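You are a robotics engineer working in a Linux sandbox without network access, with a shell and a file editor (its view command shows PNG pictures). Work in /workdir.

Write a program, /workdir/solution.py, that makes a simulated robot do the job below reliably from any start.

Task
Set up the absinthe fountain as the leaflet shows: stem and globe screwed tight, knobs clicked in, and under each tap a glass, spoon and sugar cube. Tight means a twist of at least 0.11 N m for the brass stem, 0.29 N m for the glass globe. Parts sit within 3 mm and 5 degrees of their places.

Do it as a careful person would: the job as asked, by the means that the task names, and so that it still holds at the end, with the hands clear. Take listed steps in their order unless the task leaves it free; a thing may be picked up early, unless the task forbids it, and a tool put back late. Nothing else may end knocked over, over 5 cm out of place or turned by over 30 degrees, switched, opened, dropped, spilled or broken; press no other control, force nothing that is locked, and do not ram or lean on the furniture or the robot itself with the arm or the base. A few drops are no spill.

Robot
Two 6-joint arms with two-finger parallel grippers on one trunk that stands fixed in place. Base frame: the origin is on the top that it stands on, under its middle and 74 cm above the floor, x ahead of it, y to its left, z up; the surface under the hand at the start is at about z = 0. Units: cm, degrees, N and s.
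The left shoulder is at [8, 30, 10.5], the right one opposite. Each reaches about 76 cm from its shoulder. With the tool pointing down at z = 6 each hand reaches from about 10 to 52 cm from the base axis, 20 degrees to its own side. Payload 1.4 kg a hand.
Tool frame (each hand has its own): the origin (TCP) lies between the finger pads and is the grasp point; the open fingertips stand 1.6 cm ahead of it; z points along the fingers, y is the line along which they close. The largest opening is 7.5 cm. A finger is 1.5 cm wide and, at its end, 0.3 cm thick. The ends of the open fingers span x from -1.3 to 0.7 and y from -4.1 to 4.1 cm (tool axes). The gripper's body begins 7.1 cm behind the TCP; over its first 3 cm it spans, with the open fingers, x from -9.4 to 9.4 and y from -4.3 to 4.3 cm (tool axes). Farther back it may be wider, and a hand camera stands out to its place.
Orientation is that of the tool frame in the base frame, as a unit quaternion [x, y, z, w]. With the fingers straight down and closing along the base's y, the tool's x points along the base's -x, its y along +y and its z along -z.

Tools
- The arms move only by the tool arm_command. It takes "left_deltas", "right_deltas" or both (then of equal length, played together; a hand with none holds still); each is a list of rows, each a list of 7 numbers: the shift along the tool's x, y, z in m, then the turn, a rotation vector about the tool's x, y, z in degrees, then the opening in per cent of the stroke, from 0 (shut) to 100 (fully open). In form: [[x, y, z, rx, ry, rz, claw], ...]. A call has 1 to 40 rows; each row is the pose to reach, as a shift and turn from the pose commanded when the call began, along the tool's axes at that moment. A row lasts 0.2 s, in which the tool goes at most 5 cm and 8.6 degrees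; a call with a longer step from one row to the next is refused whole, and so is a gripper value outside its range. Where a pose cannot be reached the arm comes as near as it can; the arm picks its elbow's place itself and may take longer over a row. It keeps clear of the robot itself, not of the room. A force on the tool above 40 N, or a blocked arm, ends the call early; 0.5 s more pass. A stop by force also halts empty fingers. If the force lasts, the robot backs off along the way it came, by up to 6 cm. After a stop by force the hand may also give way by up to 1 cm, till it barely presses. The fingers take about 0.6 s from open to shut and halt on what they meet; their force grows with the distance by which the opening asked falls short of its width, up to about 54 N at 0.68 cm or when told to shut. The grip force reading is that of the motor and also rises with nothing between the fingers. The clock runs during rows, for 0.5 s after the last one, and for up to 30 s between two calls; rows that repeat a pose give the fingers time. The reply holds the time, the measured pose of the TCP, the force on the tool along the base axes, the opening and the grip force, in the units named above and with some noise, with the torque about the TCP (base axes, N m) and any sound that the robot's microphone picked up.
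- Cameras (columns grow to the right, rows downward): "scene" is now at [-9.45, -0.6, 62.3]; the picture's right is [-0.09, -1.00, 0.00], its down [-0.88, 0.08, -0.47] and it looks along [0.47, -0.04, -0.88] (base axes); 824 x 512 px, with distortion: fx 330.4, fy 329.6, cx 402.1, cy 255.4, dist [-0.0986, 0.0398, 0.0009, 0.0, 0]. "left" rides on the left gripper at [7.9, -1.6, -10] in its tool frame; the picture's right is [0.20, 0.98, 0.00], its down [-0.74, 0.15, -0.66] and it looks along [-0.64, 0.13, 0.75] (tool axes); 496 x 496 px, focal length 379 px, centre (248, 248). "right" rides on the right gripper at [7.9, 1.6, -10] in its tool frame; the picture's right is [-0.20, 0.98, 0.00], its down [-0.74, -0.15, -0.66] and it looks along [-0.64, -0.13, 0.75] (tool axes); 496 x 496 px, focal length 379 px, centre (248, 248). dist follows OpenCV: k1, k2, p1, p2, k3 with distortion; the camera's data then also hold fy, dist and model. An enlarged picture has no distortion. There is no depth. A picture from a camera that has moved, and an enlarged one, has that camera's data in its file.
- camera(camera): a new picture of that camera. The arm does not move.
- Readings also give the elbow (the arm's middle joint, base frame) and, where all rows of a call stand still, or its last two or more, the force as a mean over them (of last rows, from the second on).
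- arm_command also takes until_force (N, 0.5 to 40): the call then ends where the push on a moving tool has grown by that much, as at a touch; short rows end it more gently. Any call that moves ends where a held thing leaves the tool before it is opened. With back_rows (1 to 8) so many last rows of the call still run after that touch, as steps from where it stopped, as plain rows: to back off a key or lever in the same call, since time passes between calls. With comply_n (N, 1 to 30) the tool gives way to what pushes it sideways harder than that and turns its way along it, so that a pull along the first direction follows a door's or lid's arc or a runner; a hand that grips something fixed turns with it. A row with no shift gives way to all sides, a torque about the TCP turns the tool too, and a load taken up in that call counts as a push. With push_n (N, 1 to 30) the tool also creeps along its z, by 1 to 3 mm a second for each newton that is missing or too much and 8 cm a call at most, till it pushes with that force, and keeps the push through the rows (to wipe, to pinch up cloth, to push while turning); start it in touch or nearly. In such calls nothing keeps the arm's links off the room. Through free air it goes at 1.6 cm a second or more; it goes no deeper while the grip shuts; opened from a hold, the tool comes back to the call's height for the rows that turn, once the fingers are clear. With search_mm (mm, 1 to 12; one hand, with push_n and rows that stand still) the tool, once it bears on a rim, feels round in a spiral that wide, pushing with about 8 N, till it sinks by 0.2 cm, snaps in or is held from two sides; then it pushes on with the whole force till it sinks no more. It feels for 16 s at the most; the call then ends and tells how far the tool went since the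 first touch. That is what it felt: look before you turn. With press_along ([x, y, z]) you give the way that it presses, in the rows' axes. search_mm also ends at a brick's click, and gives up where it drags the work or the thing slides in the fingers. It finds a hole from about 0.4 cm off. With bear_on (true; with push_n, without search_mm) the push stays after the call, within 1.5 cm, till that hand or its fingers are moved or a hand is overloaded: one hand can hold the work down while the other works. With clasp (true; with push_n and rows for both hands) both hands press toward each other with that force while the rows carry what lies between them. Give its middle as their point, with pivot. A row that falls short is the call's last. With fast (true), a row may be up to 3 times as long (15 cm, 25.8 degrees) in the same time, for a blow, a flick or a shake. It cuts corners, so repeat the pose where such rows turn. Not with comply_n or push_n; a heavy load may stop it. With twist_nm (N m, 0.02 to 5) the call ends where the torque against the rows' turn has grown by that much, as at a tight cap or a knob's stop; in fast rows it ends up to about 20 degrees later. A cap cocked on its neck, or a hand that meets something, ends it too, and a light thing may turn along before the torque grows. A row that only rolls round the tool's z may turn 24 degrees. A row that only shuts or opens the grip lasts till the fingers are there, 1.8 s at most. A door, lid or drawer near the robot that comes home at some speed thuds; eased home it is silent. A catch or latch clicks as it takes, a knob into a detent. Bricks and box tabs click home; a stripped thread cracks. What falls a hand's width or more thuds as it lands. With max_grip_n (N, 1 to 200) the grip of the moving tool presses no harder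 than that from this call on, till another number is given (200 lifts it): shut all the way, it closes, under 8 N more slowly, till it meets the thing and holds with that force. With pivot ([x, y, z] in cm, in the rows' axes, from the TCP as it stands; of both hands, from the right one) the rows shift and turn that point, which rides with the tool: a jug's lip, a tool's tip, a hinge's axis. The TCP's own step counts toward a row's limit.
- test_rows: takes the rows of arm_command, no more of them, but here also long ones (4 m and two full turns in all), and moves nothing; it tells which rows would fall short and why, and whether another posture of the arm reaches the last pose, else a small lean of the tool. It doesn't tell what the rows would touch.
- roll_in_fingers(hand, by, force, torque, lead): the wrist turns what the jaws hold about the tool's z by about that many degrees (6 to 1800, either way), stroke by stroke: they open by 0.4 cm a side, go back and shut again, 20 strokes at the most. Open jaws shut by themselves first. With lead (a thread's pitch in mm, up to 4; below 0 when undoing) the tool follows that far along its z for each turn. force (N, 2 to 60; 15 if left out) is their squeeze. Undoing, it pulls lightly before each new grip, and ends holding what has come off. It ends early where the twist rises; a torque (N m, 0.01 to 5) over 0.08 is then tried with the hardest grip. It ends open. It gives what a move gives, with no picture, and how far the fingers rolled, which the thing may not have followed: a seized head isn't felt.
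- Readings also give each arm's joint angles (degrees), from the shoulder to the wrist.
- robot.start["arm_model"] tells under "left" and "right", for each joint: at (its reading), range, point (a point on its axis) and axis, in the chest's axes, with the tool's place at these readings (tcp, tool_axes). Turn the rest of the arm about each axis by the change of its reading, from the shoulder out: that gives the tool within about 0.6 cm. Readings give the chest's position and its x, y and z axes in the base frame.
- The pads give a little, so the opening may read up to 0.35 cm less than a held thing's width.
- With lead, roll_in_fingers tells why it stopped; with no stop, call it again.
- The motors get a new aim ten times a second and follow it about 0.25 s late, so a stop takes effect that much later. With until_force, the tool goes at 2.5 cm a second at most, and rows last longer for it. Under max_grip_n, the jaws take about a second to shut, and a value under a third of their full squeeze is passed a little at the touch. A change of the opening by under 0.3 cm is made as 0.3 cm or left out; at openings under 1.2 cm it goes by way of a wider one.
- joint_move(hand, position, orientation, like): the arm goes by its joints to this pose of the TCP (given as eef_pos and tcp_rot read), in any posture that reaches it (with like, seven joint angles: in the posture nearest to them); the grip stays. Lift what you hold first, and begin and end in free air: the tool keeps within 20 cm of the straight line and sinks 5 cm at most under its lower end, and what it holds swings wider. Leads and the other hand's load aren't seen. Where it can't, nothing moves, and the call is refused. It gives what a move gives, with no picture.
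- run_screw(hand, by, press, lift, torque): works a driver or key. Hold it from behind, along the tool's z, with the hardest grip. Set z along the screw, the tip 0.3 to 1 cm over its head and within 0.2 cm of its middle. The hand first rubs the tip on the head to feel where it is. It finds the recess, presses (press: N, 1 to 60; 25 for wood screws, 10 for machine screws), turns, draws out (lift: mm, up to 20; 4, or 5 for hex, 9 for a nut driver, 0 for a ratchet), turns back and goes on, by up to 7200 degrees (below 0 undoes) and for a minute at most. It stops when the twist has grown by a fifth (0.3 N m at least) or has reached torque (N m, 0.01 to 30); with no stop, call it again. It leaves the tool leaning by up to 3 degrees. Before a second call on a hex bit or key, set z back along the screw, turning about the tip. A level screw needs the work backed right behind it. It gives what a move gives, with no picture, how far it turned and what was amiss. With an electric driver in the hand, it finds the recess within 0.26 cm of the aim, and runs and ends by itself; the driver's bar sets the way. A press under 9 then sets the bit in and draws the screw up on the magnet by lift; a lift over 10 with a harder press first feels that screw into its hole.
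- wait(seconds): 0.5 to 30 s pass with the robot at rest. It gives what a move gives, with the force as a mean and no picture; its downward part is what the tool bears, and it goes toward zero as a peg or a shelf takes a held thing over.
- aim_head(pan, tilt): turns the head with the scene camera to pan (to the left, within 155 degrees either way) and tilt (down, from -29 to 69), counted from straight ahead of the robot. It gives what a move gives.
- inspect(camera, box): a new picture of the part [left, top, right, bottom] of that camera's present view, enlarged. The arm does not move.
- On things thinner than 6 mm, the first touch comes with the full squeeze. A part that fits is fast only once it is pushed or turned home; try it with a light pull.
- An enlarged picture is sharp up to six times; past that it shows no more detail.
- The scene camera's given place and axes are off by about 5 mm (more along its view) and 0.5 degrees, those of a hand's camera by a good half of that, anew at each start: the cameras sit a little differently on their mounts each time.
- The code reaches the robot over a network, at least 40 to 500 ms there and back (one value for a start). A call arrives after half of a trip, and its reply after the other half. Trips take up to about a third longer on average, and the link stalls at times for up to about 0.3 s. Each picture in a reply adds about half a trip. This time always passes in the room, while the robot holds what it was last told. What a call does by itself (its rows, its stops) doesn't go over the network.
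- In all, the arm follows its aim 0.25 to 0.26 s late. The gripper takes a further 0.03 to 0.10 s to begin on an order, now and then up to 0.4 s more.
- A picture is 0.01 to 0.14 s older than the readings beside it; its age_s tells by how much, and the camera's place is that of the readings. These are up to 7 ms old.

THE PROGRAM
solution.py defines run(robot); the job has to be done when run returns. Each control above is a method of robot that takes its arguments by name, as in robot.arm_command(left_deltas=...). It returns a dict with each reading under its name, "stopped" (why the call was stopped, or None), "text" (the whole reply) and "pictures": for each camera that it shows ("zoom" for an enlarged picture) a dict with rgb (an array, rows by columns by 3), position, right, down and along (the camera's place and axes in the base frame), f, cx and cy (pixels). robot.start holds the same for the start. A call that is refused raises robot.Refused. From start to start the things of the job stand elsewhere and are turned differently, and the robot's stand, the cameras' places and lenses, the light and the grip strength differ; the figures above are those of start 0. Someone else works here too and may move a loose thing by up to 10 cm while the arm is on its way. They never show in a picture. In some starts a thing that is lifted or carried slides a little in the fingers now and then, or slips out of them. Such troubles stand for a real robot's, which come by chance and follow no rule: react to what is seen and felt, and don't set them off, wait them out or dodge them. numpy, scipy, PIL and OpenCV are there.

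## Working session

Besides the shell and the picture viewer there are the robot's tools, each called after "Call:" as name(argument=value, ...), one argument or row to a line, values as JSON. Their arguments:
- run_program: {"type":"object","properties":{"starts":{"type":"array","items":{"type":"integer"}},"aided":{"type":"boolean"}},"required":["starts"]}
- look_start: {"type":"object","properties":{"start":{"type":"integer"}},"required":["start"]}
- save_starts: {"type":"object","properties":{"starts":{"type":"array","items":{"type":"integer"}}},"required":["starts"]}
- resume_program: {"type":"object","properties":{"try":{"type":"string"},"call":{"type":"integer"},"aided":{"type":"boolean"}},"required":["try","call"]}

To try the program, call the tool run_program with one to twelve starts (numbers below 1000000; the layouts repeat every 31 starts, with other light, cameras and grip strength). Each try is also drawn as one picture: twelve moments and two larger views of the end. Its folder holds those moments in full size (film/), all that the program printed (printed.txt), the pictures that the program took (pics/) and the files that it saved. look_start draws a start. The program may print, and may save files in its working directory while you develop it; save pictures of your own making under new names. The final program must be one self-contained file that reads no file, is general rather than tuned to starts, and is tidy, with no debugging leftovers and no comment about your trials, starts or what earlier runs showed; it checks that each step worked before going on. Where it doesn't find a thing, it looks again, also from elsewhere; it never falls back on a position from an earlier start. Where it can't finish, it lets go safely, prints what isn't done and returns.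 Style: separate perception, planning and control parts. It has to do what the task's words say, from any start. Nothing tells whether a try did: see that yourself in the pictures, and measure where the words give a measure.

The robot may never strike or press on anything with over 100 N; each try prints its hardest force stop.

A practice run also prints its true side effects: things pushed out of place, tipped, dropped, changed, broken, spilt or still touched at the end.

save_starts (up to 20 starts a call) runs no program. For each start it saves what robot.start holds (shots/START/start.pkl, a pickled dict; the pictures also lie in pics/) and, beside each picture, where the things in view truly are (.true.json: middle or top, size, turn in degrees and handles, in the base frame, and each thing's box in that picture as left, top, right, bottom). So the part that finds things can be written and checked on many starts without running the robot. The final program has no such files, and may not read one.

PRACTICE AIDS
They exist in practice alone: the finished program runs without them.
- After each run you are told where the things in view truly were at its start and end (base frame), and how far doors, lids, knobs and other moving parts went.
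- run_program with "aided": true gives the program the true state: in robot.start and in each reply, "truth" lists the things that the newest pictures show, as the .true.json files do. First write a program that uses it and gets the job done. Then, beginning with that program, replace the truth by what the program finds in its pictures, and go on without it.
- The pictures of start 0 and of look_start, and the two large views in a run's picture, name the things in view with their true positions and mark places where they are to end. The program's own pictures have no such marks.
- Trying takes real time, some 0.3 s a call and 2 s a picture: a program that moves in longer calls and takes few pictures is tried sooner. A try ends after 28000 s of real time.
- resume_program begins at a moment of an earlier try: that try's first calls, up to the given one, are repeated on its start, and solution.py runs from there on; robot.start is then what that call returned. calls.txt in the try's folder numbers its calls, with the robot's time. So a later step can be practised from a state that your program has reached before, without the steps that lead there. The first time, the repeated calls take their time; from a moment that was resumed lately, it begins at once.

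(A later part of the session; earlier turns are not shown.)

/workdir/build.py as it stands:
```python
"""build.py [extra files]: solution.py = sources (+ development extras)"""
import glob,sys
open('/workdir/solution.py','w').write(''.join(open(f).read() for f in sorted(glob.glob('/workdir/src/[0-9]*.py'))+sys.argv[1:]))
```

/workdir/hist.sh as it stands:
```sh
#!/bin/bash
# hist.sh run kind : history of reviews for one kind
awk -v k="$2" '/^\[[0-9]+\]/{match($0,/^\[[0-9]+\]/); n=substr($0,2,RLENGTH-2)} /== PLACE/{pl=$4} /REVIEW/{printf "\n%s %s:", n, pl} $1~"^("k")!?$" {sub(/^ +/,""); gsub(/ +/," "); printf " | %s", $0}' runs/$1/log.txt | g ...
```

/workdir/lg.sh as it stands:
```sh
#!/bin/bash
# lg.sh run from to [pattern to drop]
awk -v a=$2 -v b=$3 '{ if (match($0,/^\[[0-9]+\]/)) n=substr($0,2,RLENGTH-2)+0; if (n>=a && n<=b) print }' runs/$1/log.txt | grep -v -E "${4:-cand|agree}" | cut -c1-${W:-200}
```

```bash
cd /workdir && python build.py exp/hj.py && ls runs | sed 's/.*start//' | sort -n | uniq | tr '\n' ' '
```

```text
0 1 2 3 4 5 6 7 8 9 10 11 12 13 14 15 16 17 18 19 20 21 22 23 24 25 26 27 28 29 30 48 55 
```

Call:
run_program(
  starts=[93,94,95,96,97,98],
)

```text
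start 93: the program ran to its end; ended at 1924 s after 912 calls; force stops 0; side effects: none; picture: runs/060_start93/film.png
truly, at the start (base frame, cm): marble base middle [24.1, -12.0, 2.6], turned 123.0 degrees; brass lid middle [44.0, 15.3, 1.9], turned 40.0 degrees; absinthe glass middle [26.5, 36.5, 5.0], turned -99.0 degrees; slotted spoon middle [43.4, -19.4, 1.7], turned -15.0 degrees; sugar cube middle [44.3, 3.2, 1.2], turned -74.0 degrees; absinthe glass middle [35.3, 25.8, 5.0], turned -146.0 degrees; slotted spoon middle [49.1, -20.9, 1.7], turned -15.0 degrees; sugar cube middle [45.8, -0.9, 1.2], turned -64.0 degrees; brass stem middle [54.3, -35.9, 1.5], turned 14.0 degrees; green tap knob middle [34.2, -41.8, 0.9], turned 171.0 degrees; green tap knob middle [42.7, -7.8, 0.9], turned 90.0 degrees; glass globe middle [31.7, 11.8, 5.6], turned -153.0 degrees; small wooden block middle [40.5, -31.5, 1.0], turned 0.0 degrees; spoon rest middle [46.6, -18.9, 0.8], turned -105.0 degrees; pick block middle [33.5, 51.0, 1.3], turned 0.0 degrees; cocktail pick middle [25.5, 51.0, 6.9], turned 90.0 degrees
truly, at the end (base frame, cm): marble base middle [24.1, -11.9, 2.6], turned 123.0 degrees; brass crossarm middle [24.1, -11.9, 17.7], turned -57.0 degrees; brass lid middle [24.1, -11.9, 31.5], turned -6.0 degrees; absinthe glass middle [18.9, -3.8, 7.1], turned -141.0 degrees; slotted spoon middle [27.4, -21.4, 12.3], turned -57.0 degrees; sugar cube middle [29.3, -19.9, 13.2], turned -57.0 degrees; absinthe glass middle [29.5, -20.1, 7.1], turned -118.0 degrees; slotted spoon middle [16.7, -4.9, 12.3], turned -57.0 degrees; sugar cube middle [18.8, -3.8, 13.2], turned 33.0 degrees; brass stem middle [24.1, -11.9, 12.2], turned 129.0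 degrees; green tap knob middle [20.0, -5.6, 19.0], turned -138.0 degrees; green tap knob middle [28.3, -18.1, 19.0], turned -107.0 degrees; glass globe middle [24.1, -11.9, 24.8], turned 150.0 degrees
[46] look again ['globe', 'glass', 'spoon']
[206] still missing []
stem@368 Setback: a straight move is out of reach
[379]   ^ at fill>insert>bring>take>glide>line
glass@399 glass@443 spoon@467 Setback: the spoon is not where it was
[471]   ^ at fill>insert>bring>take>reach
[471] look again ['spoon']
[484] still missing []
spoon@512 cube@550 cube@586 crossarm@622 knob@677 knob@733 [850] examine glass
[856]   -> True [0.22 0.11] None
globe@856 [904] examine glass
[910]   -> True [0.22 0.11] None
lid@910 The fountain is set up.

END calls 912 real 2037s cpu 501s sim None

start 94: the program ran to its end; ended at 1736 s after 875 calls; force stops 0; side effects: none; picture: runs/060_start94/film.png
truly, at the start (base frame, cm): marble base middle [24.0, -1.8, 2.6], turned 86.0 degrees; brass crossarm middle [16.8, -46.3, 1.5], turned 73.0 degrees; brass lid middle [39.5, 26.2, 1.9], turned -124.0 degrees; absinthe glass middle [51.4, 30.7, 5.0], turned -65.0 degrees; slotted spoon middle [40.8, -18.9, 1.7], turned -15.0 degrees; sugar cube middle [37.0, 0.3, 1.2], turned -67.0 degrees; absinthe glass middle [13.7, 19.5, 5.0], turned -170.0 degrees; slotted spoon middle [46.4, -20.4, 1.7], turned -15.0 degrees; sugar cube middle [39.0, -3.6, 1.2], turned -57.0 degrees; brass stem middle [38.4, -41.0, 1.5], turned -150.0 degrees; green tap knob middle [12.4, -9.3, 0.9], turned -140.0 degrees; green tap knob middle [27.9, -34.6, 0.9], turned -75.0 degrees; glass globe middle [46.0, 13.5, 5.6], turned 14.0 degrees; small wooden block middle [40.5, -31.5, 1.0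], turned 0.0 degrees; spoon rest middle [43.9, -18.4, 0.8], turned -105.0 degrees; pick block middle [33.5, 51.0, 1.3], turned 0.0 degrees
truly, at the end (base frame, cm): marble base middle [24.0, -1.8, 2.6], turned 86.0 degrees; brass crossarm middle [24.0, -1.9, 17.7], turned -94.0 degrees; brass lid middle [24.1, -1.9, 31.5], turned -179.0 degrees; absinthe glass middle [24.7, 7.9, 7.1], turned -133.0 degrees; slotted spoon middle [27.1, 7.8, 12.3], turned 86.0 degrees; sugar cube middle [24.7, 8.0, 13.2], turned -94.0 degrees; absinthe glass middle [23.3, -11.5, 7.1], turned 146.0 degrees; slotted spoon middle [25.6, -11.6, 12.3], turned 87.0 degrees; sugar cube middle [23.3, -11.6, 13.2], turned -94.0 degrees; brass stem middle [24.0, -1.8, 12.2], turned -87.0 degrees; green tap knob middle [23.4, -9.3, 19.0], turned -112.0 degrees; green tap knob middle [24.6, 5.6, 19.0], turned -127.0 degrees; glass globe middle [24.0, -1.8, 24.8], turned -56.0 degrees
Setback: the stem is not where it was
[60]   ^ at fill>insert>bring>take>reach
[60] look again ['stem']
[72] still missing []
stem@188 glass@238 glass@289 spoon@359 spoon@382 cube@416 [449] examine cube
[456]   -> False [0.24 0.4 ] None
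Setback: the cube is not quite in its place
[456]   ^ at fill
cube@495 crossarm@537 knob@626 [689] examine crossarm
[696]   -> False [0.06 2.88] None
knob@696 crossarm@718 globe@839 [866] examine stem
[873]   -> True [0.01 0.18] None
lid@873 The fountain is set up.

END calls 875 real 1824s cpu 424s sim None

start 95: the program ran to its end; ended at 1500 s after 786 calls; force stops 0; side effects: none; picture: runs/060_start95/film.png
truly, at the start (base frame, cm): marble base middle [31.5, 11.7, 2.6], turned -94.0 degrees; brass crossarm middle [26.8, -20.5, 1.5], turned -92.0 degrees; brass lid middle [35.5, 32.8, 1.9], turned -38.0 degrees; absinthe glass middle [22.8, 35.2, 5.0], turned 62.0 degrees; slotted spoon middle [43.6, -1.0, 1.7], turned 5.0 degrees; sugar cube middle [47.0, 18.0, 1.2], turned -87.0 degrees; absinthe glass middle [13.4, 50.7, 5.0], turned -136.0 degrees; slotted spoon middle [49.3, -0.5, 1.7], turned 5.0 degrees; sugar cube middle [47.6, 13.7, 1.2], turned -77.0 degrees; brass stem middle [14.5, 1.1, 1.5], turned -97.0 degrees; green tap knob middle [33.9, -31.6, 0.9], turned -76.0 degrees; green tap knob middle [17.5, 14.3, 0.9], turned -77.0 degrees; glass globe middle [48.4, 46.1, 5.6], turned 120.0 degrees; sugar dish middle [47.3, 15.8, 0.4], turned -82.0 degrees; small wooden block middle [40.5, -11.5, 1.0], turned 0.0 degrees; fountain leaflet middle [64.5, 10.8, 13.3], turned -89.0 degrees
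truly, at the end (base frame, cm): marble base middle [31.5, 11.7, 2.6], turned -94.0 degrees; brass crossarm middle [31.5, 11.7, 17.7], turned -94.0 degrees; brass lid middle [31.5, 11.6, 31.5], turned -63.0 degrees; absinthe glass middle [30.9, 1.8, 7.1], turned 42.0 degrees; slotted spoon middle [33.2, 1.6, 12.3], turned 86.0 degrees; sugar cube middle [32.1, 21.4, 13.2], turned -94.0 degrees; absinthe glass middle [32.1, 21.4, 7.1], turned 93.0 degrees; slotted spoon middle [34.6, 21.3, 12.3], turned 87.0 degrees; sugar cube middle [30.7, 1.9, 13.2], turned -94.0 degrees; brass stem middle [31.5, 11.7, 12.2], turned 126.0 degrees; green tap knob middle [31.0, 4.2, 19.0], turned -70.0 degrees; green tap knob middle [32.1, 19.2, 19.0], turned -144.0 degrees; glass globe middle [31.5, 11.7, 24.8], turned 45.0 degrees
stem@169 glass@221 glass@267 spoon@296 spoon@325 cube@352 [391] examine cube
[397]   -> False [0.24 0.86] None
Setback: the cube is not quite in its place
[397]   ^ at fill
cube@432 crossarm@475 knob@557 knob@645 globe@756 lid@784 The fountain is set up.

END calls 786 real 1562s cpu 273s sim None

start 96: the program ran to its end; ended at 1431 s after 734 calls; force stops 0; side effects: none; picture: runs/060_start96/film.png
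truly, at the start (base frame, cm): marble base middle [32.7, -6.1, 2.6], turned -89.0 degrees; brass crossarm middle [34.8, -46.6, 1.5], turned 7.0 degrees; brass lid middle [36.7, 31.8, 1.9], turned 31.0 degrees; absinthe glass middle [25.1, 15.1, 5.0], turned 17.0 degrees; slotted spoon middle [42.9, -18.2, 1.7], turned 5.0 degrees; sugar cube middle [44.8, -0.2, 1.2], turned -83.0 degrees; absinthe glass middle [25.8, 34.2, 5.0], turned 7.0 degrees; slotted spoon middle [48.7, -17.7, 1.7], turned 5.0 degrees; sugar cube middle [45.8, -4.5, 1.2], turned -73.0 degrees; brass stem middle [22.6, -20.9, 1.5], turned 87.0 degrees; green tap knob middle [15.5, -10.3, 0.9], turned -121.0 degrees; green tap knob middle [26.3, -35.9, 0.9], turned -55.0 degrees; glass globe middle [45.7, 15.4, 5.6], turned 15.0 degrees; small wooden block middle [40.5, -31.5, 1.0], turned 0.0 degrees; spoon rest middle [45.7, -16.6, 0.8], turned -85.0 degrees; pick block middle [33.5, 51.0, 1.3], turned 0.0 degrees
truly, at the end (base frame, cm): marble base middle [32.7, -6.2, 2.6], turned -89.0 degrees; brass crossarm middle [32.7, -6.2, 17.7], turned 90.0 degrees; brass lid middle [32.8, -6.1, 31.5], turned -30.0 degrees; absinthe glass middle [33.0, -16.0, 7.1], turned -42.0 degrees; slotted spoon middle [34.9, 3.8, 12.3], turned 92.0 degrees; sugar cube middle [32.9, -15.9, 13.2], turned -88.0 degrees; absinthe glass middle [32.5, 3.6, 7.1], turned -120.0 degrees; slotted spoon middle [35.4, -16.0, 12.3], turned 92.0 degrees; sugar cube middle [32.6, 3.6, 13.2], turned -89.0 degrees; brass stem middle [32.7, -6.2, 12.2], turned -142.0 degrees; green tap knob middle [32.6, 1.3, 19.0], turned -150.0 degrees; green tap knob middle [32.8, -13.7, 19.0], turned -159.0 degrees; glass globe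 middle [32.7, -6.2, 24.8], turned -38.0 degrees
stem@166 glass@218 glass@247 spoon@281 spoon@314 cube@347 cube@382 Setback: the crossarm is not where it was
[394]   ^ at fill>insert>bring>take>glide>_rows>rows
[399] look again ['crossarm']
[409] still missing []
crossarm@447 knob@496 [558] examine crossarm
[565]   -> False [0.08 1.31] None
knob@565 crossarm@579 globe@692 lid@732 The fountain is set up.

END calls 734 real 1495s cpu 288s sim None

start 97: the program ran to its end; ended at 1388 s after 692 calls; force stops 0; side effects: none; picture: runs/060_start97/film.png
truly, at the start (base frame, cm): marble base middle [20.1, -7.5, 2.6], turned 108.0 degrees; brass crossarm middle [40.7, -51.2, 1.5], turned 34.0 degrees; brass lid middle [20.8, 29.0, 1.9], turned 180.0 degrees; absinthe glass middle [18.7, 18.3, 5.0], turned 47.0 degrees; slotted spoon middle [44.6, -21.0, 1.7], turned -6.0 degrees; sugar cube middle [37.2, 3.7, 1.2], turned -110.0 degrees; absinthe glass middle [31.8, 17.4, 5.0], turned -47.0 degrees; slotted spoon middle [50.3, -21.7, 1.7], turned -6.0 degrees; sugar cube middle [36.0, -0.6, 1.2], turned -100.0 degrees; brass stem middle [22.8, -33.8, 1.5], turned -27.0 degrees; green tap knob middle [25.9, -26.3, 0.9], turned -82.0 degrees; green tap knob middle [34.5, -10.2, 0.9], turned -144.0 degrees; glass globe middle [47.5, 21.1, 5.6], turned -19.0 degrees; small wooden block middle [40.5, -31.5, 1.0], turned 0.0 degrees; spoon rest middle [47.6, -20.0, 0.8], turned -96.0 degrees; pick block middle [33.5, 51.0, 1.3], turned 0.0 degrees
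truly, at the end (base frame, cm): marble base middle [20.0, -7.6, 2.6], turned 109.0 degrees; brass crossarm middle [20.1, -7.6, 17.7], turned 109.0 degrees; brass lid middle [20.0, -7.6, 31.5], turned 151.0 degrees; absinthe glass middle [23.1, -16.8, 7.1], turned -4.0 degrees; slotted spoon middle [19.1, 2.6, 12.3], turned 109.0 degrees; sugar cube middle [23.1, -16.8, 13.2], turned -162.0 degrees; absinthe glass middle [16.9, 1.7, 7.1], turned -89.0 degrees; slotted spoon middle [25.4, -16.0, 12.3], turned 109.0 degrees; sugar cube middle [16.8, 1.7, 13.2], turned -72.0 degrees; brass stem middle [20.0, -7.6, 12.2], turned -90.0 degrees; green tap knob middle [22.6, -14.6, 19.0], turned -94.0 degrees; green tap knob middle [17.6, -0.5, 19.0], turned -141.0 degrees; glass globe middle [20.0, -7.6, 24.8], turned -99.0 degrees
stem@178 glass@209 glass@242 spoon@273 spoon@303 cube@343 cube@373 crossarm@413 knob@463 knob@536 globe@648 lid@683 [685] examine stem
[691]   -> True [0.02 0.14] None
The fountain is set up.

END calls 692 real 1498s cpu 282s sim 1387.9

start 98: the program ran to its end; ended at 1581 s after 769 calls; force stops 0; side effects: none; picture: runs/060_start98/film.png
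truly, at the start (base frame, cm): marble base middle [31.8, 24.4, 2.6], turned -94.0 degrees; brass crossarm middle [44.6, -22.6, 1.5], turned -31.0 degrees; brass lid middle [32.8, 45.7, 1.9], turned -26.0 degrees; absinthe glass middle [18.0, 16.6, 5.0], turned -45.0 degrees; slotted spoon middle [42.9, 12.5, 1.7], turned 4.0 degrees; sugar cube middle [46.2, 31.0, 1.2], turned -103.0 degrees; absinthe glass middle [15.4, 42.8, 5.0], turned 73.0 degrees; slotted spoon middle [48.7, 12.9, 1.7], turned 4.0 degrees; sugar cube middle [45.6, 26.7, 1.2], turned -93.0 degrees; brass stem middle [14.2, 1.0, 1.5], turned 69.0 degrees; green tap knob middle [45.9, -11.7, 0.9], turned -22.0 degrees; green tap knob middle [28.0, 1.6, 0.9], turned -64.0 degrees; sugar dish middle [45.9, 28.8, 0.4], turned -98.0 degrees; spoon rest middle [45.7, 14.0, 0.8], turned -86.0 degrees; fountain leaflet middle [62.8, 18.3, 13.3], turned -89.0 degrees; small wooden block middle [40.5, -1.5, 1.0], turned 0.0 degrees
truly, at the end (base frame, cm): marble base middle [31.8, 24.4, 2.6], turned -94.0 degrees; brass crossarm middle [31.8, 24.4, 17.7], turned 85.0 degrees; brass lid middle [31.8, 24.4, 31.5], turned -45.0 degrees; absinthe glass middle [31.0, 14.7, 7.1], turned -57.0 degrees; slotted spoon middle [33.4, 14.5, 12.3], turned 85.0 degrees; sugar cube middle [31.1, 14.6, 13.2], turned 175.0 degrees; absinthe glass middle [32.6, 34.1, 7.1], turned 21.0 degrees; slotted spoon middle [35.0, 34.0, 12.3], turned 86.0 degrees; sugar cube middle [32.5, 34.2, 13.2], turned -4.0 degrees; brass stem middle [31.8, 24.4, 12.2], turned -104.0 degrees; green tap knob middle [31.2, 16.9, 19.0], turned -110.0 degrees; green tap knob middle [32.4, 31.9, 19.0], turned 167.0 degrees; glass globe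 middle [31.8, 24.4, 24.8], turned -133.0 degrees
stem@167 glass@218 glass@247 spoon@278 spoon@308 cube@337 cube@370 crossarm@445 knob@535 [590] examine crossarm
[597]   -> False [0.1  1.33] None
knob@597 crossarm@612 globe@733 lid@767 The fountain is set up.

END calls 769 real 1615s cpu 285s sim None
```

```bash
cd /workdir && cat > chk.py <<'E'
"""chk.py: lines 'start bx by yaw  g x y  s x y  c x y ...' -> errors from the places"""
import sys,numpy as np
for line in sys.stdin:
    w=line.split()
    if not w: continue
    b=np.array(w[1:3],float); a=np.radians(float(w[3])); u=np.array([np.cos(a),np.sin(a)]); v=np.array([-u[1],u[0]]); out=[]
    for k,x,y in zip(w[4::3],w[5::3],w[6::3]):
        d=np.array([float(x),float(y)])-b; l=np.array([d@u,d@v]); t=np.array([{'k':7.5}.get(k,9.8),2.38*(k=='s')])*np.sign(l); e=l-t
        out.append(f'{k}{"+-"[int(l[0]<0)]} {np.hypot(*e):.2f}({e[0]:+.2f},{e[1]:+.2f})')
    print(w[0],*sorted(out))
E
python chk.py <<'E'
93 24.1 -11.9 123 g 18.9 -3.8 s 27.4 -21.4 c 29.3 -19.9 g 29.5 -20.1 s 16.7 -4.9 c 18.8 -3.8
94 24 -1.8 86 g 24.7 7.9 s 27.1 7.8 c 24.7 8 g 23.3 -11.5 s 25.6 -11.6 c 23.3 -11.6
95 31.5 11.7 -94 g 30.9 1.8 s 33.2 1.6 c 32.1 21.4 g 32.1 21.4 s 34.6 21.3 c 30.7 1.9
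96 32.7 -6.2 -89 g 33 -16 s 34.9 3.8 c 32.9 -15.9 g 32.5 3.6 s 35.4 -16 c 32.6 3.6
97 20 -7.6 109 g 23.1 -16.8 s 19.1 2.6 c 23.1 -16.8 g 16.9 1.7 s 25.4 -16 c 16.8 1.7
98 31.8 24.4 -94 g 31 14.7 s 33.4 14.5 c 31.1 14.6 g 32.6 34.1 s 35 34 c 32.5 34.2
E
./hist.sh 060_start93 'glass|cube' | head -60; W=150 ./lg.sh 060_start93 0 210 'agree|revise|fit 0.[0-9]s globe [0-9./]* mv [0-9.,]*;$' | grep -v -E "cand \w+( block)? 0.[012]" | head -120
```

```text
93 c+ 0.12(-0.12,+0.03) c- 0.26(+0.26,-0.00) g+ 0.18(-0.17,-0.05) g- 0.07(-0.02,-0.06) s+ 0.10(+0.10,+0.01) s- 0.04(+0.04,+0.03)
94 c+ 0.03(+0.02,-0.01) c- 0.03(-0.02,+0.01) g+ 0.08(-0.07,-0.02) g- 0.08(+0.07,+0.02) s+ 0.04(-0.01,-0.04) s- 0.17(+0.14,+0.10)
95 c+ 0.12(+0.03,-0.11) c- 0.11(+0.08,-0.08) g+ 0.15(+0.12,+0.09) g- 0.11(+0.08,-0.08) s+ 0.16(+0.16,+0.02) s- 0.04(+0.01,+0.04)
96 c+ 0.10(-0.10,+0.03) c- 0.07(-0.00,+0.07) g+ 0.13(+0.00,+0.13) g- 0.03(-0.00,-0.03) s+ 0.16(+0.05,+0.15) s- 0.16(-0.16,-0.01)
97 c+ 0.04(+0.04,-0.00) c- 0.11(+0.09,+0.06) g+ 0.10(+0.00,-0.10) g- 0.11(+0.09,+0.06) s+ 0.16(+0.14,-0.09) s- 0.10(+0.10,+0.01)
98 c+ 0.03(+0.02,-0.01) c- 0.03(-0.02,+0.01) g+ 0.14(-0.07,-0.12) g- 0.14(+0.07,+0.12) s+ 0.10(-0.04,-0.09) s- 0.14(+0.00,+0.14)
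399 glass: | glass [-0.09 -0.02 0. ]0.1
443 glass: | glass [-0.09 -0.03 0. ]0.0 | glass [-0.16 -0.06 0. ]0.1
467 spoon: | glass [-0.05 -0.03 0.01]0.1 | glass [-0.16 -0.06 0. ]0.0
512 spoon: | glass [-0.05 0.04 0. ]0.1 | glass [-0.19 -0.07 0. ]0.1
550 cube: | glass [-0.09 -0.03 0. ]0.1 | glass [-0.19 -0.09 -0. ]0.1 | cube [-0.1 0.05 0. ]0.2
586 cube: | glass [-0.09 -0.01 0. ]0.2 | glass [-0.18 -0.08 -0. ]0.2 | cube [ 0.06 -0.01 0. ]0.8 | cube [-0.11 0.05 0. ]0.1
622 crossarm: | glass [-0.07 -0.03 0. ]0.1 | glass [-0.16 -0.08 -0.01]0.2 | cube [ 0.06 -0.01 0. ]0.8 | cube [-0.09 0.02 0.01]0.5
677 knob: | glass [-0.06 0.01 0. ]0.1 | glass [-0.19 -0.07 -0.01]0.2 | cube [0.08 0.03 0. ]0.4 | cube [-0.11 0.05 0.01]0.2
733 knob: | glass [-0.14 -0.05 0. ]0.1 | glass [-0.17 -0.12 -0. ]0.2 | cube [0.1 0.01 0. ]0.8 | cube [-0.1 0.02 0.01]0.3
856 globe: | glass [-0.12 -0.04 -0. ]0.2 | glass [-0.21 -0.07 0. ]0.1 | cube [ 0.12 -0.02 0. ]2.0 | cube [-0.13 0.07 0.04]0.6
910 lid: | glass [-0.12 -0.05 -0.01]0.2 | glass [-0.21 -0.08 0.01]0.1 | cube [ 0.1 -0.01 0. ]1.7 | cube [-0.12 0.06 0.05]0.3
912 None: | glass [-0.13 -0.04 -0.01]0.2 | glass [-0.22 -0.11 0.01]0.2 | cube [ 0.11 -0.01 0. ]1.1 | cube [-0.11 0.04 0.05]0.4
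[4] == PLACE stem cpu 1
[10]    fit 0.6s base 0.78 mv 0.95,0.4;
[11]    cand leaflet 0.51 [63.9 -8.6 13.2]
[11]    cand leaflet 0.38 [ 72.3 -24.6  13.3]
[11]    cand leaflet 0.38 [60.6 -7.9 13.3]
[11]    cand leaflet 0.36 [70.7  5.4 13.2]
[11]    cand stand 0.31 [ 54.2 -71.3   1.6]
[11]    cand pick block 0.34 [ 54.  -62.8   2.6]
[11]    cand pick block 0.31 [ 58.1 -62.7   2.6]
[11]    cand dish 0.38 [44.6  1.6  0.4]
[11]    cand block 0.33 [ 39.9 -31.1   1. ]
[11]    cand block 0.30 [ 62.5 -63.8   1. ]
[11]    cand block 0.31 [ 52.9 -43.5   1. ]
[14]    cand glass 0.49 [26.2 37.3  5. ]
[17]    cand stem 0.92 [ 53.7 -35.5   1.5]
[18]    cand crossarm 0.76 [ 18.8 -43.1   1.5]
[19]    cand lid 0.54 [43.8 15.9  1.9]
[20]    cand lid 0.32 [42.8 31.3  1.9]
[20]    cand lid 0.33 [37.8 14.7  1.9]
[21]    cand cube 0.69 [44.2  3.7  0.8]
[21]    cand cube 0.66 [45.8 -0.4  0.8]
[22]    cand cube 0.33 [ 19.3 -13.9   2.9]
[22]    cand cube 0.66 [45.8 -0.4  0.8]
[22]    cand cube 0.33 [ 19.3 -13.9   2.9]
[23]    cand cube 0.32 [18.1  1.1  2.9]
[24]    cand knob 0.88 [ 33.6 -41.4   0.9]
[24]    cand knob 0.74 [42.3 -7.3  0.9]
[27]    cand pick block 0.39 [ 68.1 -42.9   2.6]
[27]    cand pick block 0.37 [ 58.6 -63.    2.5]
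[27]    cand pick block 0.38 [ 54.5 -63.    2.6]
[27]    cand pick block 0.30 [ 66.3 -55.5   2.5]
[27]    cand dish 0.36 [45.3  1.9  0.4]
[27]    cand block 0.35 [ 52.1 -63.8   1. ]
[27]    cand block 0.31 [ 33.4 -64.    1. ]
[34]    cand spoon 0.57 [ 43.7 -18.8   1.7]
[34]    cand spoon 0.48 [ 49.3 -20.3   1.7]
[35]    cand cube 0.60 [46.6 -0.2  0.8]
[40]    cand pick block 0.69 [32.8 50.6  2.5]
[40]    cand dish 0.36 [44.3  0.6  0.4]
[40]    cand block 0.69 [29.1 51.8  1. ]
[44]    cand lid 0.58 [43.4 14.8  1.9]
[45]    cand lid 0.39 [42.5 28.8  1.9]
[46]    cand spoon 0.33 [61.  85.4  1.7]
[46]    cand spoon 0.38 [60.  83.1  1.7]
[46]    cand spoon 0.34 [59.2 67.1  1.7]
[46]    cand spoon 0.33 [50.7 67.7  1.7]
[46]    cand cube 0.42 [45.5 -1.5  0.8]
[46]    cand cube 0.30 [ 17.3 -12.3   2.9]
[46]    cand cube 0.36 [ 21.  -10.3   2.9]
[46] look again ['globe', 'glass', 'spoon']
[46] rise left 
[46] park left
[46] rise right 
[46] park right
[71]    cand glass 0.47 [28.1 39.1  2.7]
[73]    cand glass 0.48 [28.1 39.2  2.7]
[74]    cand spoon 0.58 [ 48.5 -20.5   1.7]
[74] measure glass[28.1 39.2  2.7]
[74] park right
[74] calibrate left
[76]    fit 0.1s fingers 0.88 mv 0.00,0.0;
[76]    fit 0.4s base 0.83 mv 0.00,0.0; tool [ 0.57 -0.59 -0.25  0.81 -0.06  0.58]
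[78]    fit 0.1s fingers 0.83 mv 0.00,0.0;
[78]    fit 0.2s base 0.72 mv 0.00,0.0; tool [-0.29 -0.08  0.06  0.05 -0.58  0.05]
[81]    fit 0.1s fingers 0.89 mv 0.00,0.0;
[81]    fit 0.2s base 0.74 mv 0.00,0.0; tool [-0.09  0.05 -0.11 -0.14 -0.15  0.06]
[83]    fit 0.1s fingers 0.84 mv 0.00,0.0;
[83]    fit 0.1s base 0.80 mv 0.00,0.1; tool [-0.21  0.09 -0.07 -0.35 -0.22  0.27]
[85]    fit 0.1s fingers 0.88 mv 0.00,0.0;
[85]    fit 0.1s base 0.82 mv 0.00,0.0; tool [-0.1   0.16 -0.1  -0.28 -0.2  -0.09]
[90]    fit 0.7s glass 0.46/0.00 mv 2.30,6.6; tool [ 0.  0.  0. -0. -0. -0.]
[93]    fit 0.6s glass 0.54/0.00 mv 0.15,1.5; tool [-0.  0.  0. -0. -0. -0.]
[98]    cand spoon 0.52 [ 45.2 -19.    0.1]
[98]    cand spoon 0.44 [ 50.9 -20.6   0.1]
[104]    cand spoon 0.34 [ 23.4 100.4   0.1]
[104]    cand spoon 0.31 [22.4 99.2  1.7]
[104]    cand spoon 0.33 [ 23.4 102.4   0.1]
[104]    cand spoon 0.33 [22.5 98.1  1.7]
[104] park right
[110]    cand spoon 0.53 [ 44.5 -20.4   0.3]
[110]    cand spoon 0.56 [ 42.8 -18.9   1.7]
[110] park right
[116]    cand spoon 0.51 [ 44.8 -20.7   0.1]
[116]    cand spoon 0.55 [ 42.8 -18.9   1.7]
[117] park right
[123]    cand spoon 0.53 [ 44.4 -20.2   0.5]
[123]    cand spoon 0.55 [ 42.8 -18.8   1.7]
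[125] park left
[126] calibrate right
[128]    fit 0.1s fingers 0.88 mv 0.00,0.0;
[128]    fit 0.5s base 0.85 mv 0.00,0.0; tool [ 1.22 -0.05  0.09 -0.69  4.56  1.84]
[130]    fit 0.1s fingers 0.89 mv 0.00,0.0;
[130]    fit 0.1s base 0.76 mv 0.00,0.0; tool [-0.12  0.09 -0.01 -0.2  -0.33 -0.11]
[133]    fit 0.1s fingers 0.85 mv 0.00,0.0;
[133]    fit 0.1s base 0.77 mv 0.00,0.0; tool [-0.05  0.24 -0.32 -0.48  0.58 -0.41]
[135]    fit 0.1s fingers 0.89 mv 0.00,0.0;
[135]    fit 0.1s base 0.84 mv 0.00,0.0; tool [-0.05  0.04  0.02  0.3  -0.22  0.06]
[137]    fit 0.1s fingers 0.88 mv 0.00,0.0;
[137]    fit 0.2s base 0.85 mv 0.00,0.0; tool [-0.01 -0.2   0.23  0.55  0.26 -0.2 ]
[142]    cand spoon 0.83 [ 44.4 -19.2   0.6]
[142]    cand spoon 0.78 [ 42.8 -19.2   1.7]
[143]    cand spoon 0.62 [ 50.7 -20.8   0.3]
[144]    fit 0.2s rest 0.46 mv 0.72,3.1;
[144] measure spoon[ 44.4 -19.2   0.6]
[144] park left
[144] measure spoon[ 42.8 -19.2   1.7]
[144] park left
[149]    fit 0.6s spoon 0.72/0.79 mv 0.28,0.2; tool [-0.06  0.03  0.05 -0.03  0.13 -0.07]
[152]    fit 0.3s spoon 0.75/0.83 mv 0.02,0.0; tool [-0.13 -0.05  0.11  0.2  -0.17  0.05]
[152] park right
[158] park left
[159]       OFF [ 0.85 -0.87 -0.12] dq [-2.6  1.3 -1.3  1.1 -0.5  2.6] None
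[162]    cand globe 0.33 [ 12.4 -70.    4.7]
[163]    cand globe 0.33 [ 13.1 -70.    4.7]
[164]    cand globe 0.30 [ 29.  -69.9   4.8]
[164] park right
[169] park right
[173] park left
[178]    cand glass 0.57 [34.7 26.6  5.4]
[179]    cand glass 0.62 [25.8 37.3  5.6]
```

```bash
cd /workdir && wc -l src/*.py && awk 'length>120{print FILENAME": "FNR": "length}' src/[0-9]*.py && cat build.py && cat chk.py && ls runs | tail -12
```

```text
    18 src/00_head.py
    99 src/10_geometry.py
   405 src/20_shapes.py
   387 src/30_vision.py
   174 src/35_search.py
   170 src/40_arm.py
   160 src/45_room.py
   316 src/47_grasps.py
   136 src/48_places.py
   214 src/50_rig.py
   184 src/52_scout.py
   397 src/55_hands.py
   348 src/60_job.py
    87 src/kin0.py
  3095 total
src/20_shapes.py: 404: 121
src/47_grasps.py: 34: 122
src/47_grasps.py: 50: 121
src/52_scout.py: 102: 122
src/52_scout.py: 144: 121
"""build.py [extra files]: solution.py = sources (+ development extras)"""
import glob,sys
open('/workdir/solution.py','w').write(''.join(open(f).read() for f in sorted(glob.glob('/workdir/src/[0-9]*.py'))+sys.argv[1:]))
"""chk.py: lines 'start bx by yaw  g x y  s x y  c x y ...' -> errors from the places"""
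import sys,numpy as np
for line in sys.stdin:
    w=line.split()
    if not w: continue
    b=np.array(w[1:3],float); a=np.radians(float(w[3])); u=np.array([np.cos(a),np.sin(a)]); v=np.array([-u[1],u[0]]); out=[]
    for k,x,y in zip(w[4::3],w[5::3],w[6::3]):
        d=np.array([float(x),float(y)])-b; l=np.array([d@u,d@v]); t=np.array([{'k':7.5}.get(k,9.8),2.38*(k=='s')])*np.sign(l); e=l-t
        out.append(f'{k}{"+-"[int(l[0]<0)]} {np.hypot(*e):.2f}({e[0]:+.2f},{e[1]:+.2f})')
    print(w[0],*sorted(out))
058_start26
058_start55
059_start27
059_start28
059_start29
059_start30
060_start93
060_start94
060_start95
060_start96
060_start97
060_start98
```

```bash
cd /workdir && cat src/00_head.py src/60_job.py
```

```text
"""Sets up the absinthe fountain with a two-armed robot.

The file has five parts: geometry, the shapes of the things, perception (outlines of known
shapes fitted to pictures), planning (kinematics, clearance, grasps, paths) and control (moves
steered by the cameras), followed by the leaflet's steps. Units are cm, degrees and N.
"""
import collections
import contextlib
import copy
import functools
import itertools
import math

import cv2
import numpy as np
from scipy.sparse.csgraph import dijkstra
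from scipy.spatial import ConvexHull
from scipy.spatial.transform import Rotation


# ------------------------------------------------------------------------------------------------
# The job
# ------------------------------------------------------------------------------------------------

PATIENCE = 16   # setbacks at one place before giving up; half as many once its part is in it
STAGINGS = 4    # rounds of moving parts to where they can be reached


class Job:
    """Follows the leaflet, checks each step, and goes back to whatever is not right."""

    def __init__(self, robot):
        self.rig = Rig(robot)
        self.scout = Scout(self.rig)
        self.base, self.things = self.scout.base, self.scout.things
        self.planner = Planner(self.rig.arms, self.things, self.rig.head_pose[:3, 3])
        self.hands = Hands(self.rig, self.planner, self.scout)
        self.places, self.last_seen = leaflet_places(), {}
        self.stagings, self.snaps_before = STAGINGS, {}

    def run(self):
        """A part that is in its place but cannot be put quite right does not hold up the later steps."""
        setbacks, misfits = collections.Counter(), collections.Counter()
        while True:
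            place = next((place for place in self.places
                          if not place.done and not (place.thing and misfits[place] >= PATIENCE / 2)), None)
            if setbacks[place] >= PATIENCE:
                break
            try:
                self.find_all(place)
                if place:
                    self.fill(place)
                elif self.finish():
                    break
            except Setback as setback:
                print(f"Setback: {setback}")
                setbacks[place] += 1
                misfits[place] += bool(place and place.thing)
                self.recover(setback, setbacks[place] % 2 == 0)
        self.wind_up()

    # Finding

    def find_all(self, place):
        """Makes sure that the parts are known, at least those for this place."""
        if self.base not in self.things:
            self.scout.find_base()
            for sight in self.scout.survey():
                self.scout.gather(sight, LEAST)
            self.last_seen = dict.fromkeys(self.scout.missing(), self.base.position)
            if not self.last_seen:
                self.planner.mark_out()
        self.follow_base()
        if any(arm.held for arm in self.rig.arms):
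            return
        if self.last_seen or (place and place.kind in self.scout.missing()):
            self.look_again()
        if place and not place.thing and not self.loose(place.kind):
            raise Setback(f"no {place.kind} was found")

    def clear_view(self):
        for arm in self.rig.arms:
            self.hands.rise(arm, 8 * (norm(arm.q - PARKED) > 8))
            self.hands.park(arm)

    def follow_base(self):
        """Finds the base again if it is lost."""
        if "base" in self.last_seen:
            if not self.scout.follow_base(14):
                self.clear_view()
                if not self.scout.follow_base(30):
                    raise Setback("the base was not found")
            del self.last_seen["base"]

    def look_again(self):
        """Looks for missing parts near where they were, and then farther afield.

        A tall one may stand close by a hand, so the hands are first taken away.
        """
        scout, places = self.scout, self.last_seen
        tall = any(kind in TALL for kind in scout.missing())
        if not tall:
            self.search_near(places)
        if scout.missing():
            self.clear_view()
            self.planner.fences += [STANDING] * tall
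            self.search_near(places)
            self.search_afield(list(places.values()))
        self.planner.mark_out()
        self.last_seen = {}
        scout.fruitless = scout.fruitless + 1 if scout.missing() else 0
        if scout.fruitless:
            scout.phantoms.clear()
        self.hands.vouched = {thing for kind, spot in places.items() for thing in scout.all(kind)
                              if norm(thing.middle - spot) < 0.8}

    def search_near(self, places):
        for kind, spot in places.items():
            if kind in self.scout.missing():
                self.rig.face(spot)
                self.search(self.scout.head_sight(self.rig.pan), around(spot, 15))

    def search_afield(self, spots):
        """Looks all round with the head, then from above with the hands, beginning at some spots."""
        scout, hands = self.scout, self.hands
        for sight in scout.survey() if scout.missing() else ():
            self.search(sight, REACH)
        spots = [spot * [1, 1, 0] for spot in spots]
        spots += list(scout.blind_spots(spots[0] if spots else self.base.position)[:14])
        for spot in itertools.takewhile(lambda _: scout.missing(), spots):
            arm, postures = self.planner.vantage(spot)
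            for posture in far_apart(postures, scout.fruitless % 4 + 1)[-1:]:
                hands.bring_out(arm)
                hands.travel(arm, posture, opening=OPENING)
                self.search(scout.hand_sight(arm), around(spot, 22))

    def search(self, sight, area):
        """Takes in the missing parts that a sight shows, lying any way, if a close look bears them out."""
        scout, known = self.scout, list(self.things)
        scout.gather(sight, scout.missing(), area, True)
        for thing in [thing for thing in self.things if thing not in known and thing.kind in PARTS]:
            if self.hands.measure(thing) < 0.4 - 0.05 * scout.fruitless:
                scout.strike_off(thing)

    def loose(self, kind):
        return [thing for thing in self.scout.all(kind) if all(place.thing is not thing for place in self.places)]

    def guides(self, place):
        """What the cameras go by near a place: the base, the stem and what the part rests on."""
        near = dict.fromkeys([self.places[0], place.under])
        return [self.base] + [other.thing for other in near if other and other is not place and other.thing]

    # The steps

    def fill(self, place):
        """Does what is still to do at a place, or at a like one that is better done first."""
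        arm = None
        if place.thing is None:
            free = [other for other in self.places if other.kind == place.kind and other.thing is None]
            held = [arm.held for arm in self.rig.arms if arm.held]
            if held and held[0].kind != place.kind:
                return self.put_aside(held[0])
            if self.stagings and not held:
                self.stage()
            _, thing, place, *_ = rehearse(self.planner, self.base, held or self.loose(place.kind), free)
            self.snaps_before[place] = self.rig.snaps
            arm = self.insert(thing, place)
        elif place.kind not in (*SCREWED, "knob"):
            arm = self.adjust(place)
        if place.kind in SCREWED:
            arm = self.hands.screw(place.thing, SCREWED[place.kind], self.guides(place))
            place.seat(place.thing, self.base)
        elif place.kind == "knob":
            if self.rig.snaps == self.snaps_before[place]:
                arm = self.hands.click(place.thing, self.guides(place))
            if self.rig.snaps == self.snaps_before[place]:
                raise Setback("the knob has not clicked")
            place.seat(place.thing, self.base)
        place.done = True
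        for each in self.rig.arms:
            each.snags, each.mishaps = [], []
        self.review(arm)
        if not place.done:
            raise Setback(f"the {place.kind} is not quite in its place")

    def stage(self):
        """Moves the parts that would be out of reach when their turn comes."""
        while self.stagings:
            self.stagings -= 1
            free = [place for place in self.places if place.thing is None]
            things = [thing for kind in PARTS for thing in self.loose(kind)]
            moves = 0
            for thing, spots in hemmed_in(self.planner, self.base, things, free):
                if self.planner.route(thing, spots):
                    self.hands.set_down(*self.hands.bring(thing, spots))
                    moves += 1
            self.stagings *= moves > 0

    def insert(self, thing, place):
        """Brings a part to its place and leaves it there, not yet turned or pushed home."""
        hands, guides = self.hands, self.guides(place)
        arm, goal = hands.bring(thing, place.goal(self.base))
        if place.kind in SCREWED:
            hands.line_up(arm, goal, 1.15, guides)
            hands.feel_in(arm, goal, 0.75, 0.25)
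        elif place.kind == "crossarm":
            hands.line_up(arm, goal, 4.5, guides)
            hands.lower(arm, goal, 3.3)
            hands.feel_in(arm, goal, 3.0, 0.15)
        elif place.kind == "knob":
            place.under.thing.frame.reset(spread=FREEDOM["crossarm"])
            hands.line_up(arm, goal, 1.7, guides, 0.05)
            for height in (1.2, 0.7, 0.2):
                hands.lower(arm, goal, height)
        else:
            hands.line_up(arm, goal, 1.1 if place.kind == "lid" else 0.7, guides)
            hands.lower(arm, goal, 0.03 if place.kind == "glass" else 0.1)
        try:
            hands.let_go(arm)
        finally:
            if not arm.held:
                place.seat(thing, self.base, 0.15 * (place.kind in (*SCREWED, "knob")))
        return arm

    def adjust(self, place):
        """Puts right a part that is nearly in its place. Swinging the crossarm may loosen the globe."""
        hands, thing, guides = self.hands, place.thing, self.guides(place)
        knobs = [other.thing for other in self.places if other.kind == "knob" and other.done]
        if place.kind == "crossarm" and knobs:
            for other in self.places:
                other.done &= other.kind != "globe"
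            return hands.swing(thing, knobs, guides + [thing])
        hold, goal = hands.hold_on([thing])[1], place.goal(self.base)
        goal = goal.only(np.argmin([gap(thing.pose, pose)[1] for pose in goal.poses]))
        try:
            hands.take(thing, hold, 0.6, guides)
            hands.set_down(hold.arm, goal, guides, 0.1)
        finally:
            if hold.arm.held:
                place.thing = None
            elif thing.frame.parent is None:
                place.seat(thing, self.base)
        return hold.arm

    def put_aside(self, thing):
        stops = self.planner.stops(thing, Goal(thing.pose))[0][:100]
        self.hands.set_down(*self.hands.bring(thing, Goal(stops[:, None] @ TURNS[thing.kind])))

    # Checking

    def review(self, arm=None):
        """Measures the base and the parts on it anew, and notes which are not in their places."""
        rig, base = self.rig, self.base
        filled = [place for place in self.places if place.thing]
        parts = [place.thing for place in filled]
        rig.face(base.position)
        frame = rig.head_frame()
        views = [rig.head_view(frame, np.vstack([thing.corners() for thing in [base] + parts]))]
        views += [rig.hand_view(arm)] if arm else []
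        stand(base, base.pose, 0.3, 2)
        for place in filled:
            place.thing.frame.reset(spread=scatter(FREEDOM[place.kind]) / 6)
        self.hands.look(arm or rig.arms[0], [base] + parts, views)
        self.scout.fix_base()
        self.hands.confirm(base, views)
        doubtful = []
        for place in filled:
            frame = place.thing.frame
            before = frame.pose, frame.covariance
            borne, seen = revise(views, place.thing, self.things, scatter(FREEDOM[place.kind]))
            if (borne < 0.35 and seen > 0.6) or not place.is_right(base, self.places):
                doubtful.append(place)
                frame.reset(*before)
        for place in doubtful:
            self.examine(place)

    def examine(self, place):
        """Settles by a close look whether a part is in its place."""
        thing, spread = place.thing, scatter(FREEDOM[place.kind])
        others = [self.base] + [other.thing for other in self.places if other.thing and other is not place]
        views = self.hands.close_views(thing, others)
        thing.frame.reset(spread=spread / 3)
        Fit([(view, part) for part in others + [thing] for view in views], self.things)
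        borne, seen = revise(views, thing, self.things, spread)
        if borne < 0.3 and seen > 0.6:
            self.forget(thing)
        place.done = place.done and place.is_right(self.base, self.places)

    def finish(self):
        """Whether a last look, with the hands out of the way, finds nothing new to put right."""
        done = [place for place in self.places if place.done]
        for arm in self.rig.arms:
            self.hands.park(arm)
        self.review()
        return all(place.done for place in done)

    # Setbacks

    def recover(self, setback, afresh):
        """Gets the hands clear after a setback, forgets what is not where it was, and looks for harm done.

        To begin afresh, what is held is put down.
        """
        hands, lost = self.hands, setback.thing if isinstance(setback, Lost) else None
        doubtful = [place for place in self.places if lost and place.thing is lost]
        jolted = any(arm.snags or arm.held for arm in self.rig.arms)
        try:
            for arm in self.rig.arms:
                arm.mishaps.append(arm.q)
                if arm.held and (arm.held is lost or arm.width < arm.grip.width / 2):
                    lost, arm.held = arm.held, None
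                    doubtful = [place for place in self.places if place.thing is None and place.kind == lost.kind
                                and norm(self.base.pose @ place.pose[:, 3] - lost.pose[:, 3]) < 1.5]
                    for place in doubtful:
                        place.seat(lost, self.base)
            if lost in self.things and not doubtful:
                self.forget(lost)
            for arm in self.rig.arms:
                self.rig.relax(arm)
                if arm.engaged and not arm.held:
                    hands.let_go(arm)
                elif arm.held or (arm.snags and norm(arm.q - PARKED) > 8):
                    hands.rise(arm, 3)
            self.follow_base()
            for arm in self.rig.arms:
                if arm.held:
                    hands.look_in_hand(arm)
                    if afresh or doubtful:
                        self.put_aside(arm.held)
            for place in doubtful:
                self.examine(place)
            if jolted and self.base in self.things and not any(arm.held for arm in self.rig.arms):
                self.review()
        except Setback as further:
            print(f"Setback: {further}")

    def forget(self, thing):
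        self.stagings = STAGINGS
        self.last_seen[thing.kind] = thing.middle
        if thing is not self.base:
            self.scout.strike_off(thing)
        for place in self.places:
            if place.thing is thing:
                place.thing, place.done = None, False

    def wind_up(self):
        """Lets go safely, takes the hands away and says what is not done."""
        for arm in self.rig.arms:
            with contextlib.suppress(Setback):
                if arm.held:
                    self.put_aside(arm.held)
            with contextlib.suppress(Setback):
                if arm.held:
                    self.hands.abandon(arm)
                elif arm.engaged:
                    self.hands.let_go(arm)
            with contextlib.suppress(Setback):
                self.hands.park(arm)
        undone = [place.kind for place in self.places if not place.done]
        print("Not done: " + ", ".join(undone) if undone else "The fountain is set up.")


def run(robot):
    job = Job(robot)
    job.rig.park_both()
    job.run()
```

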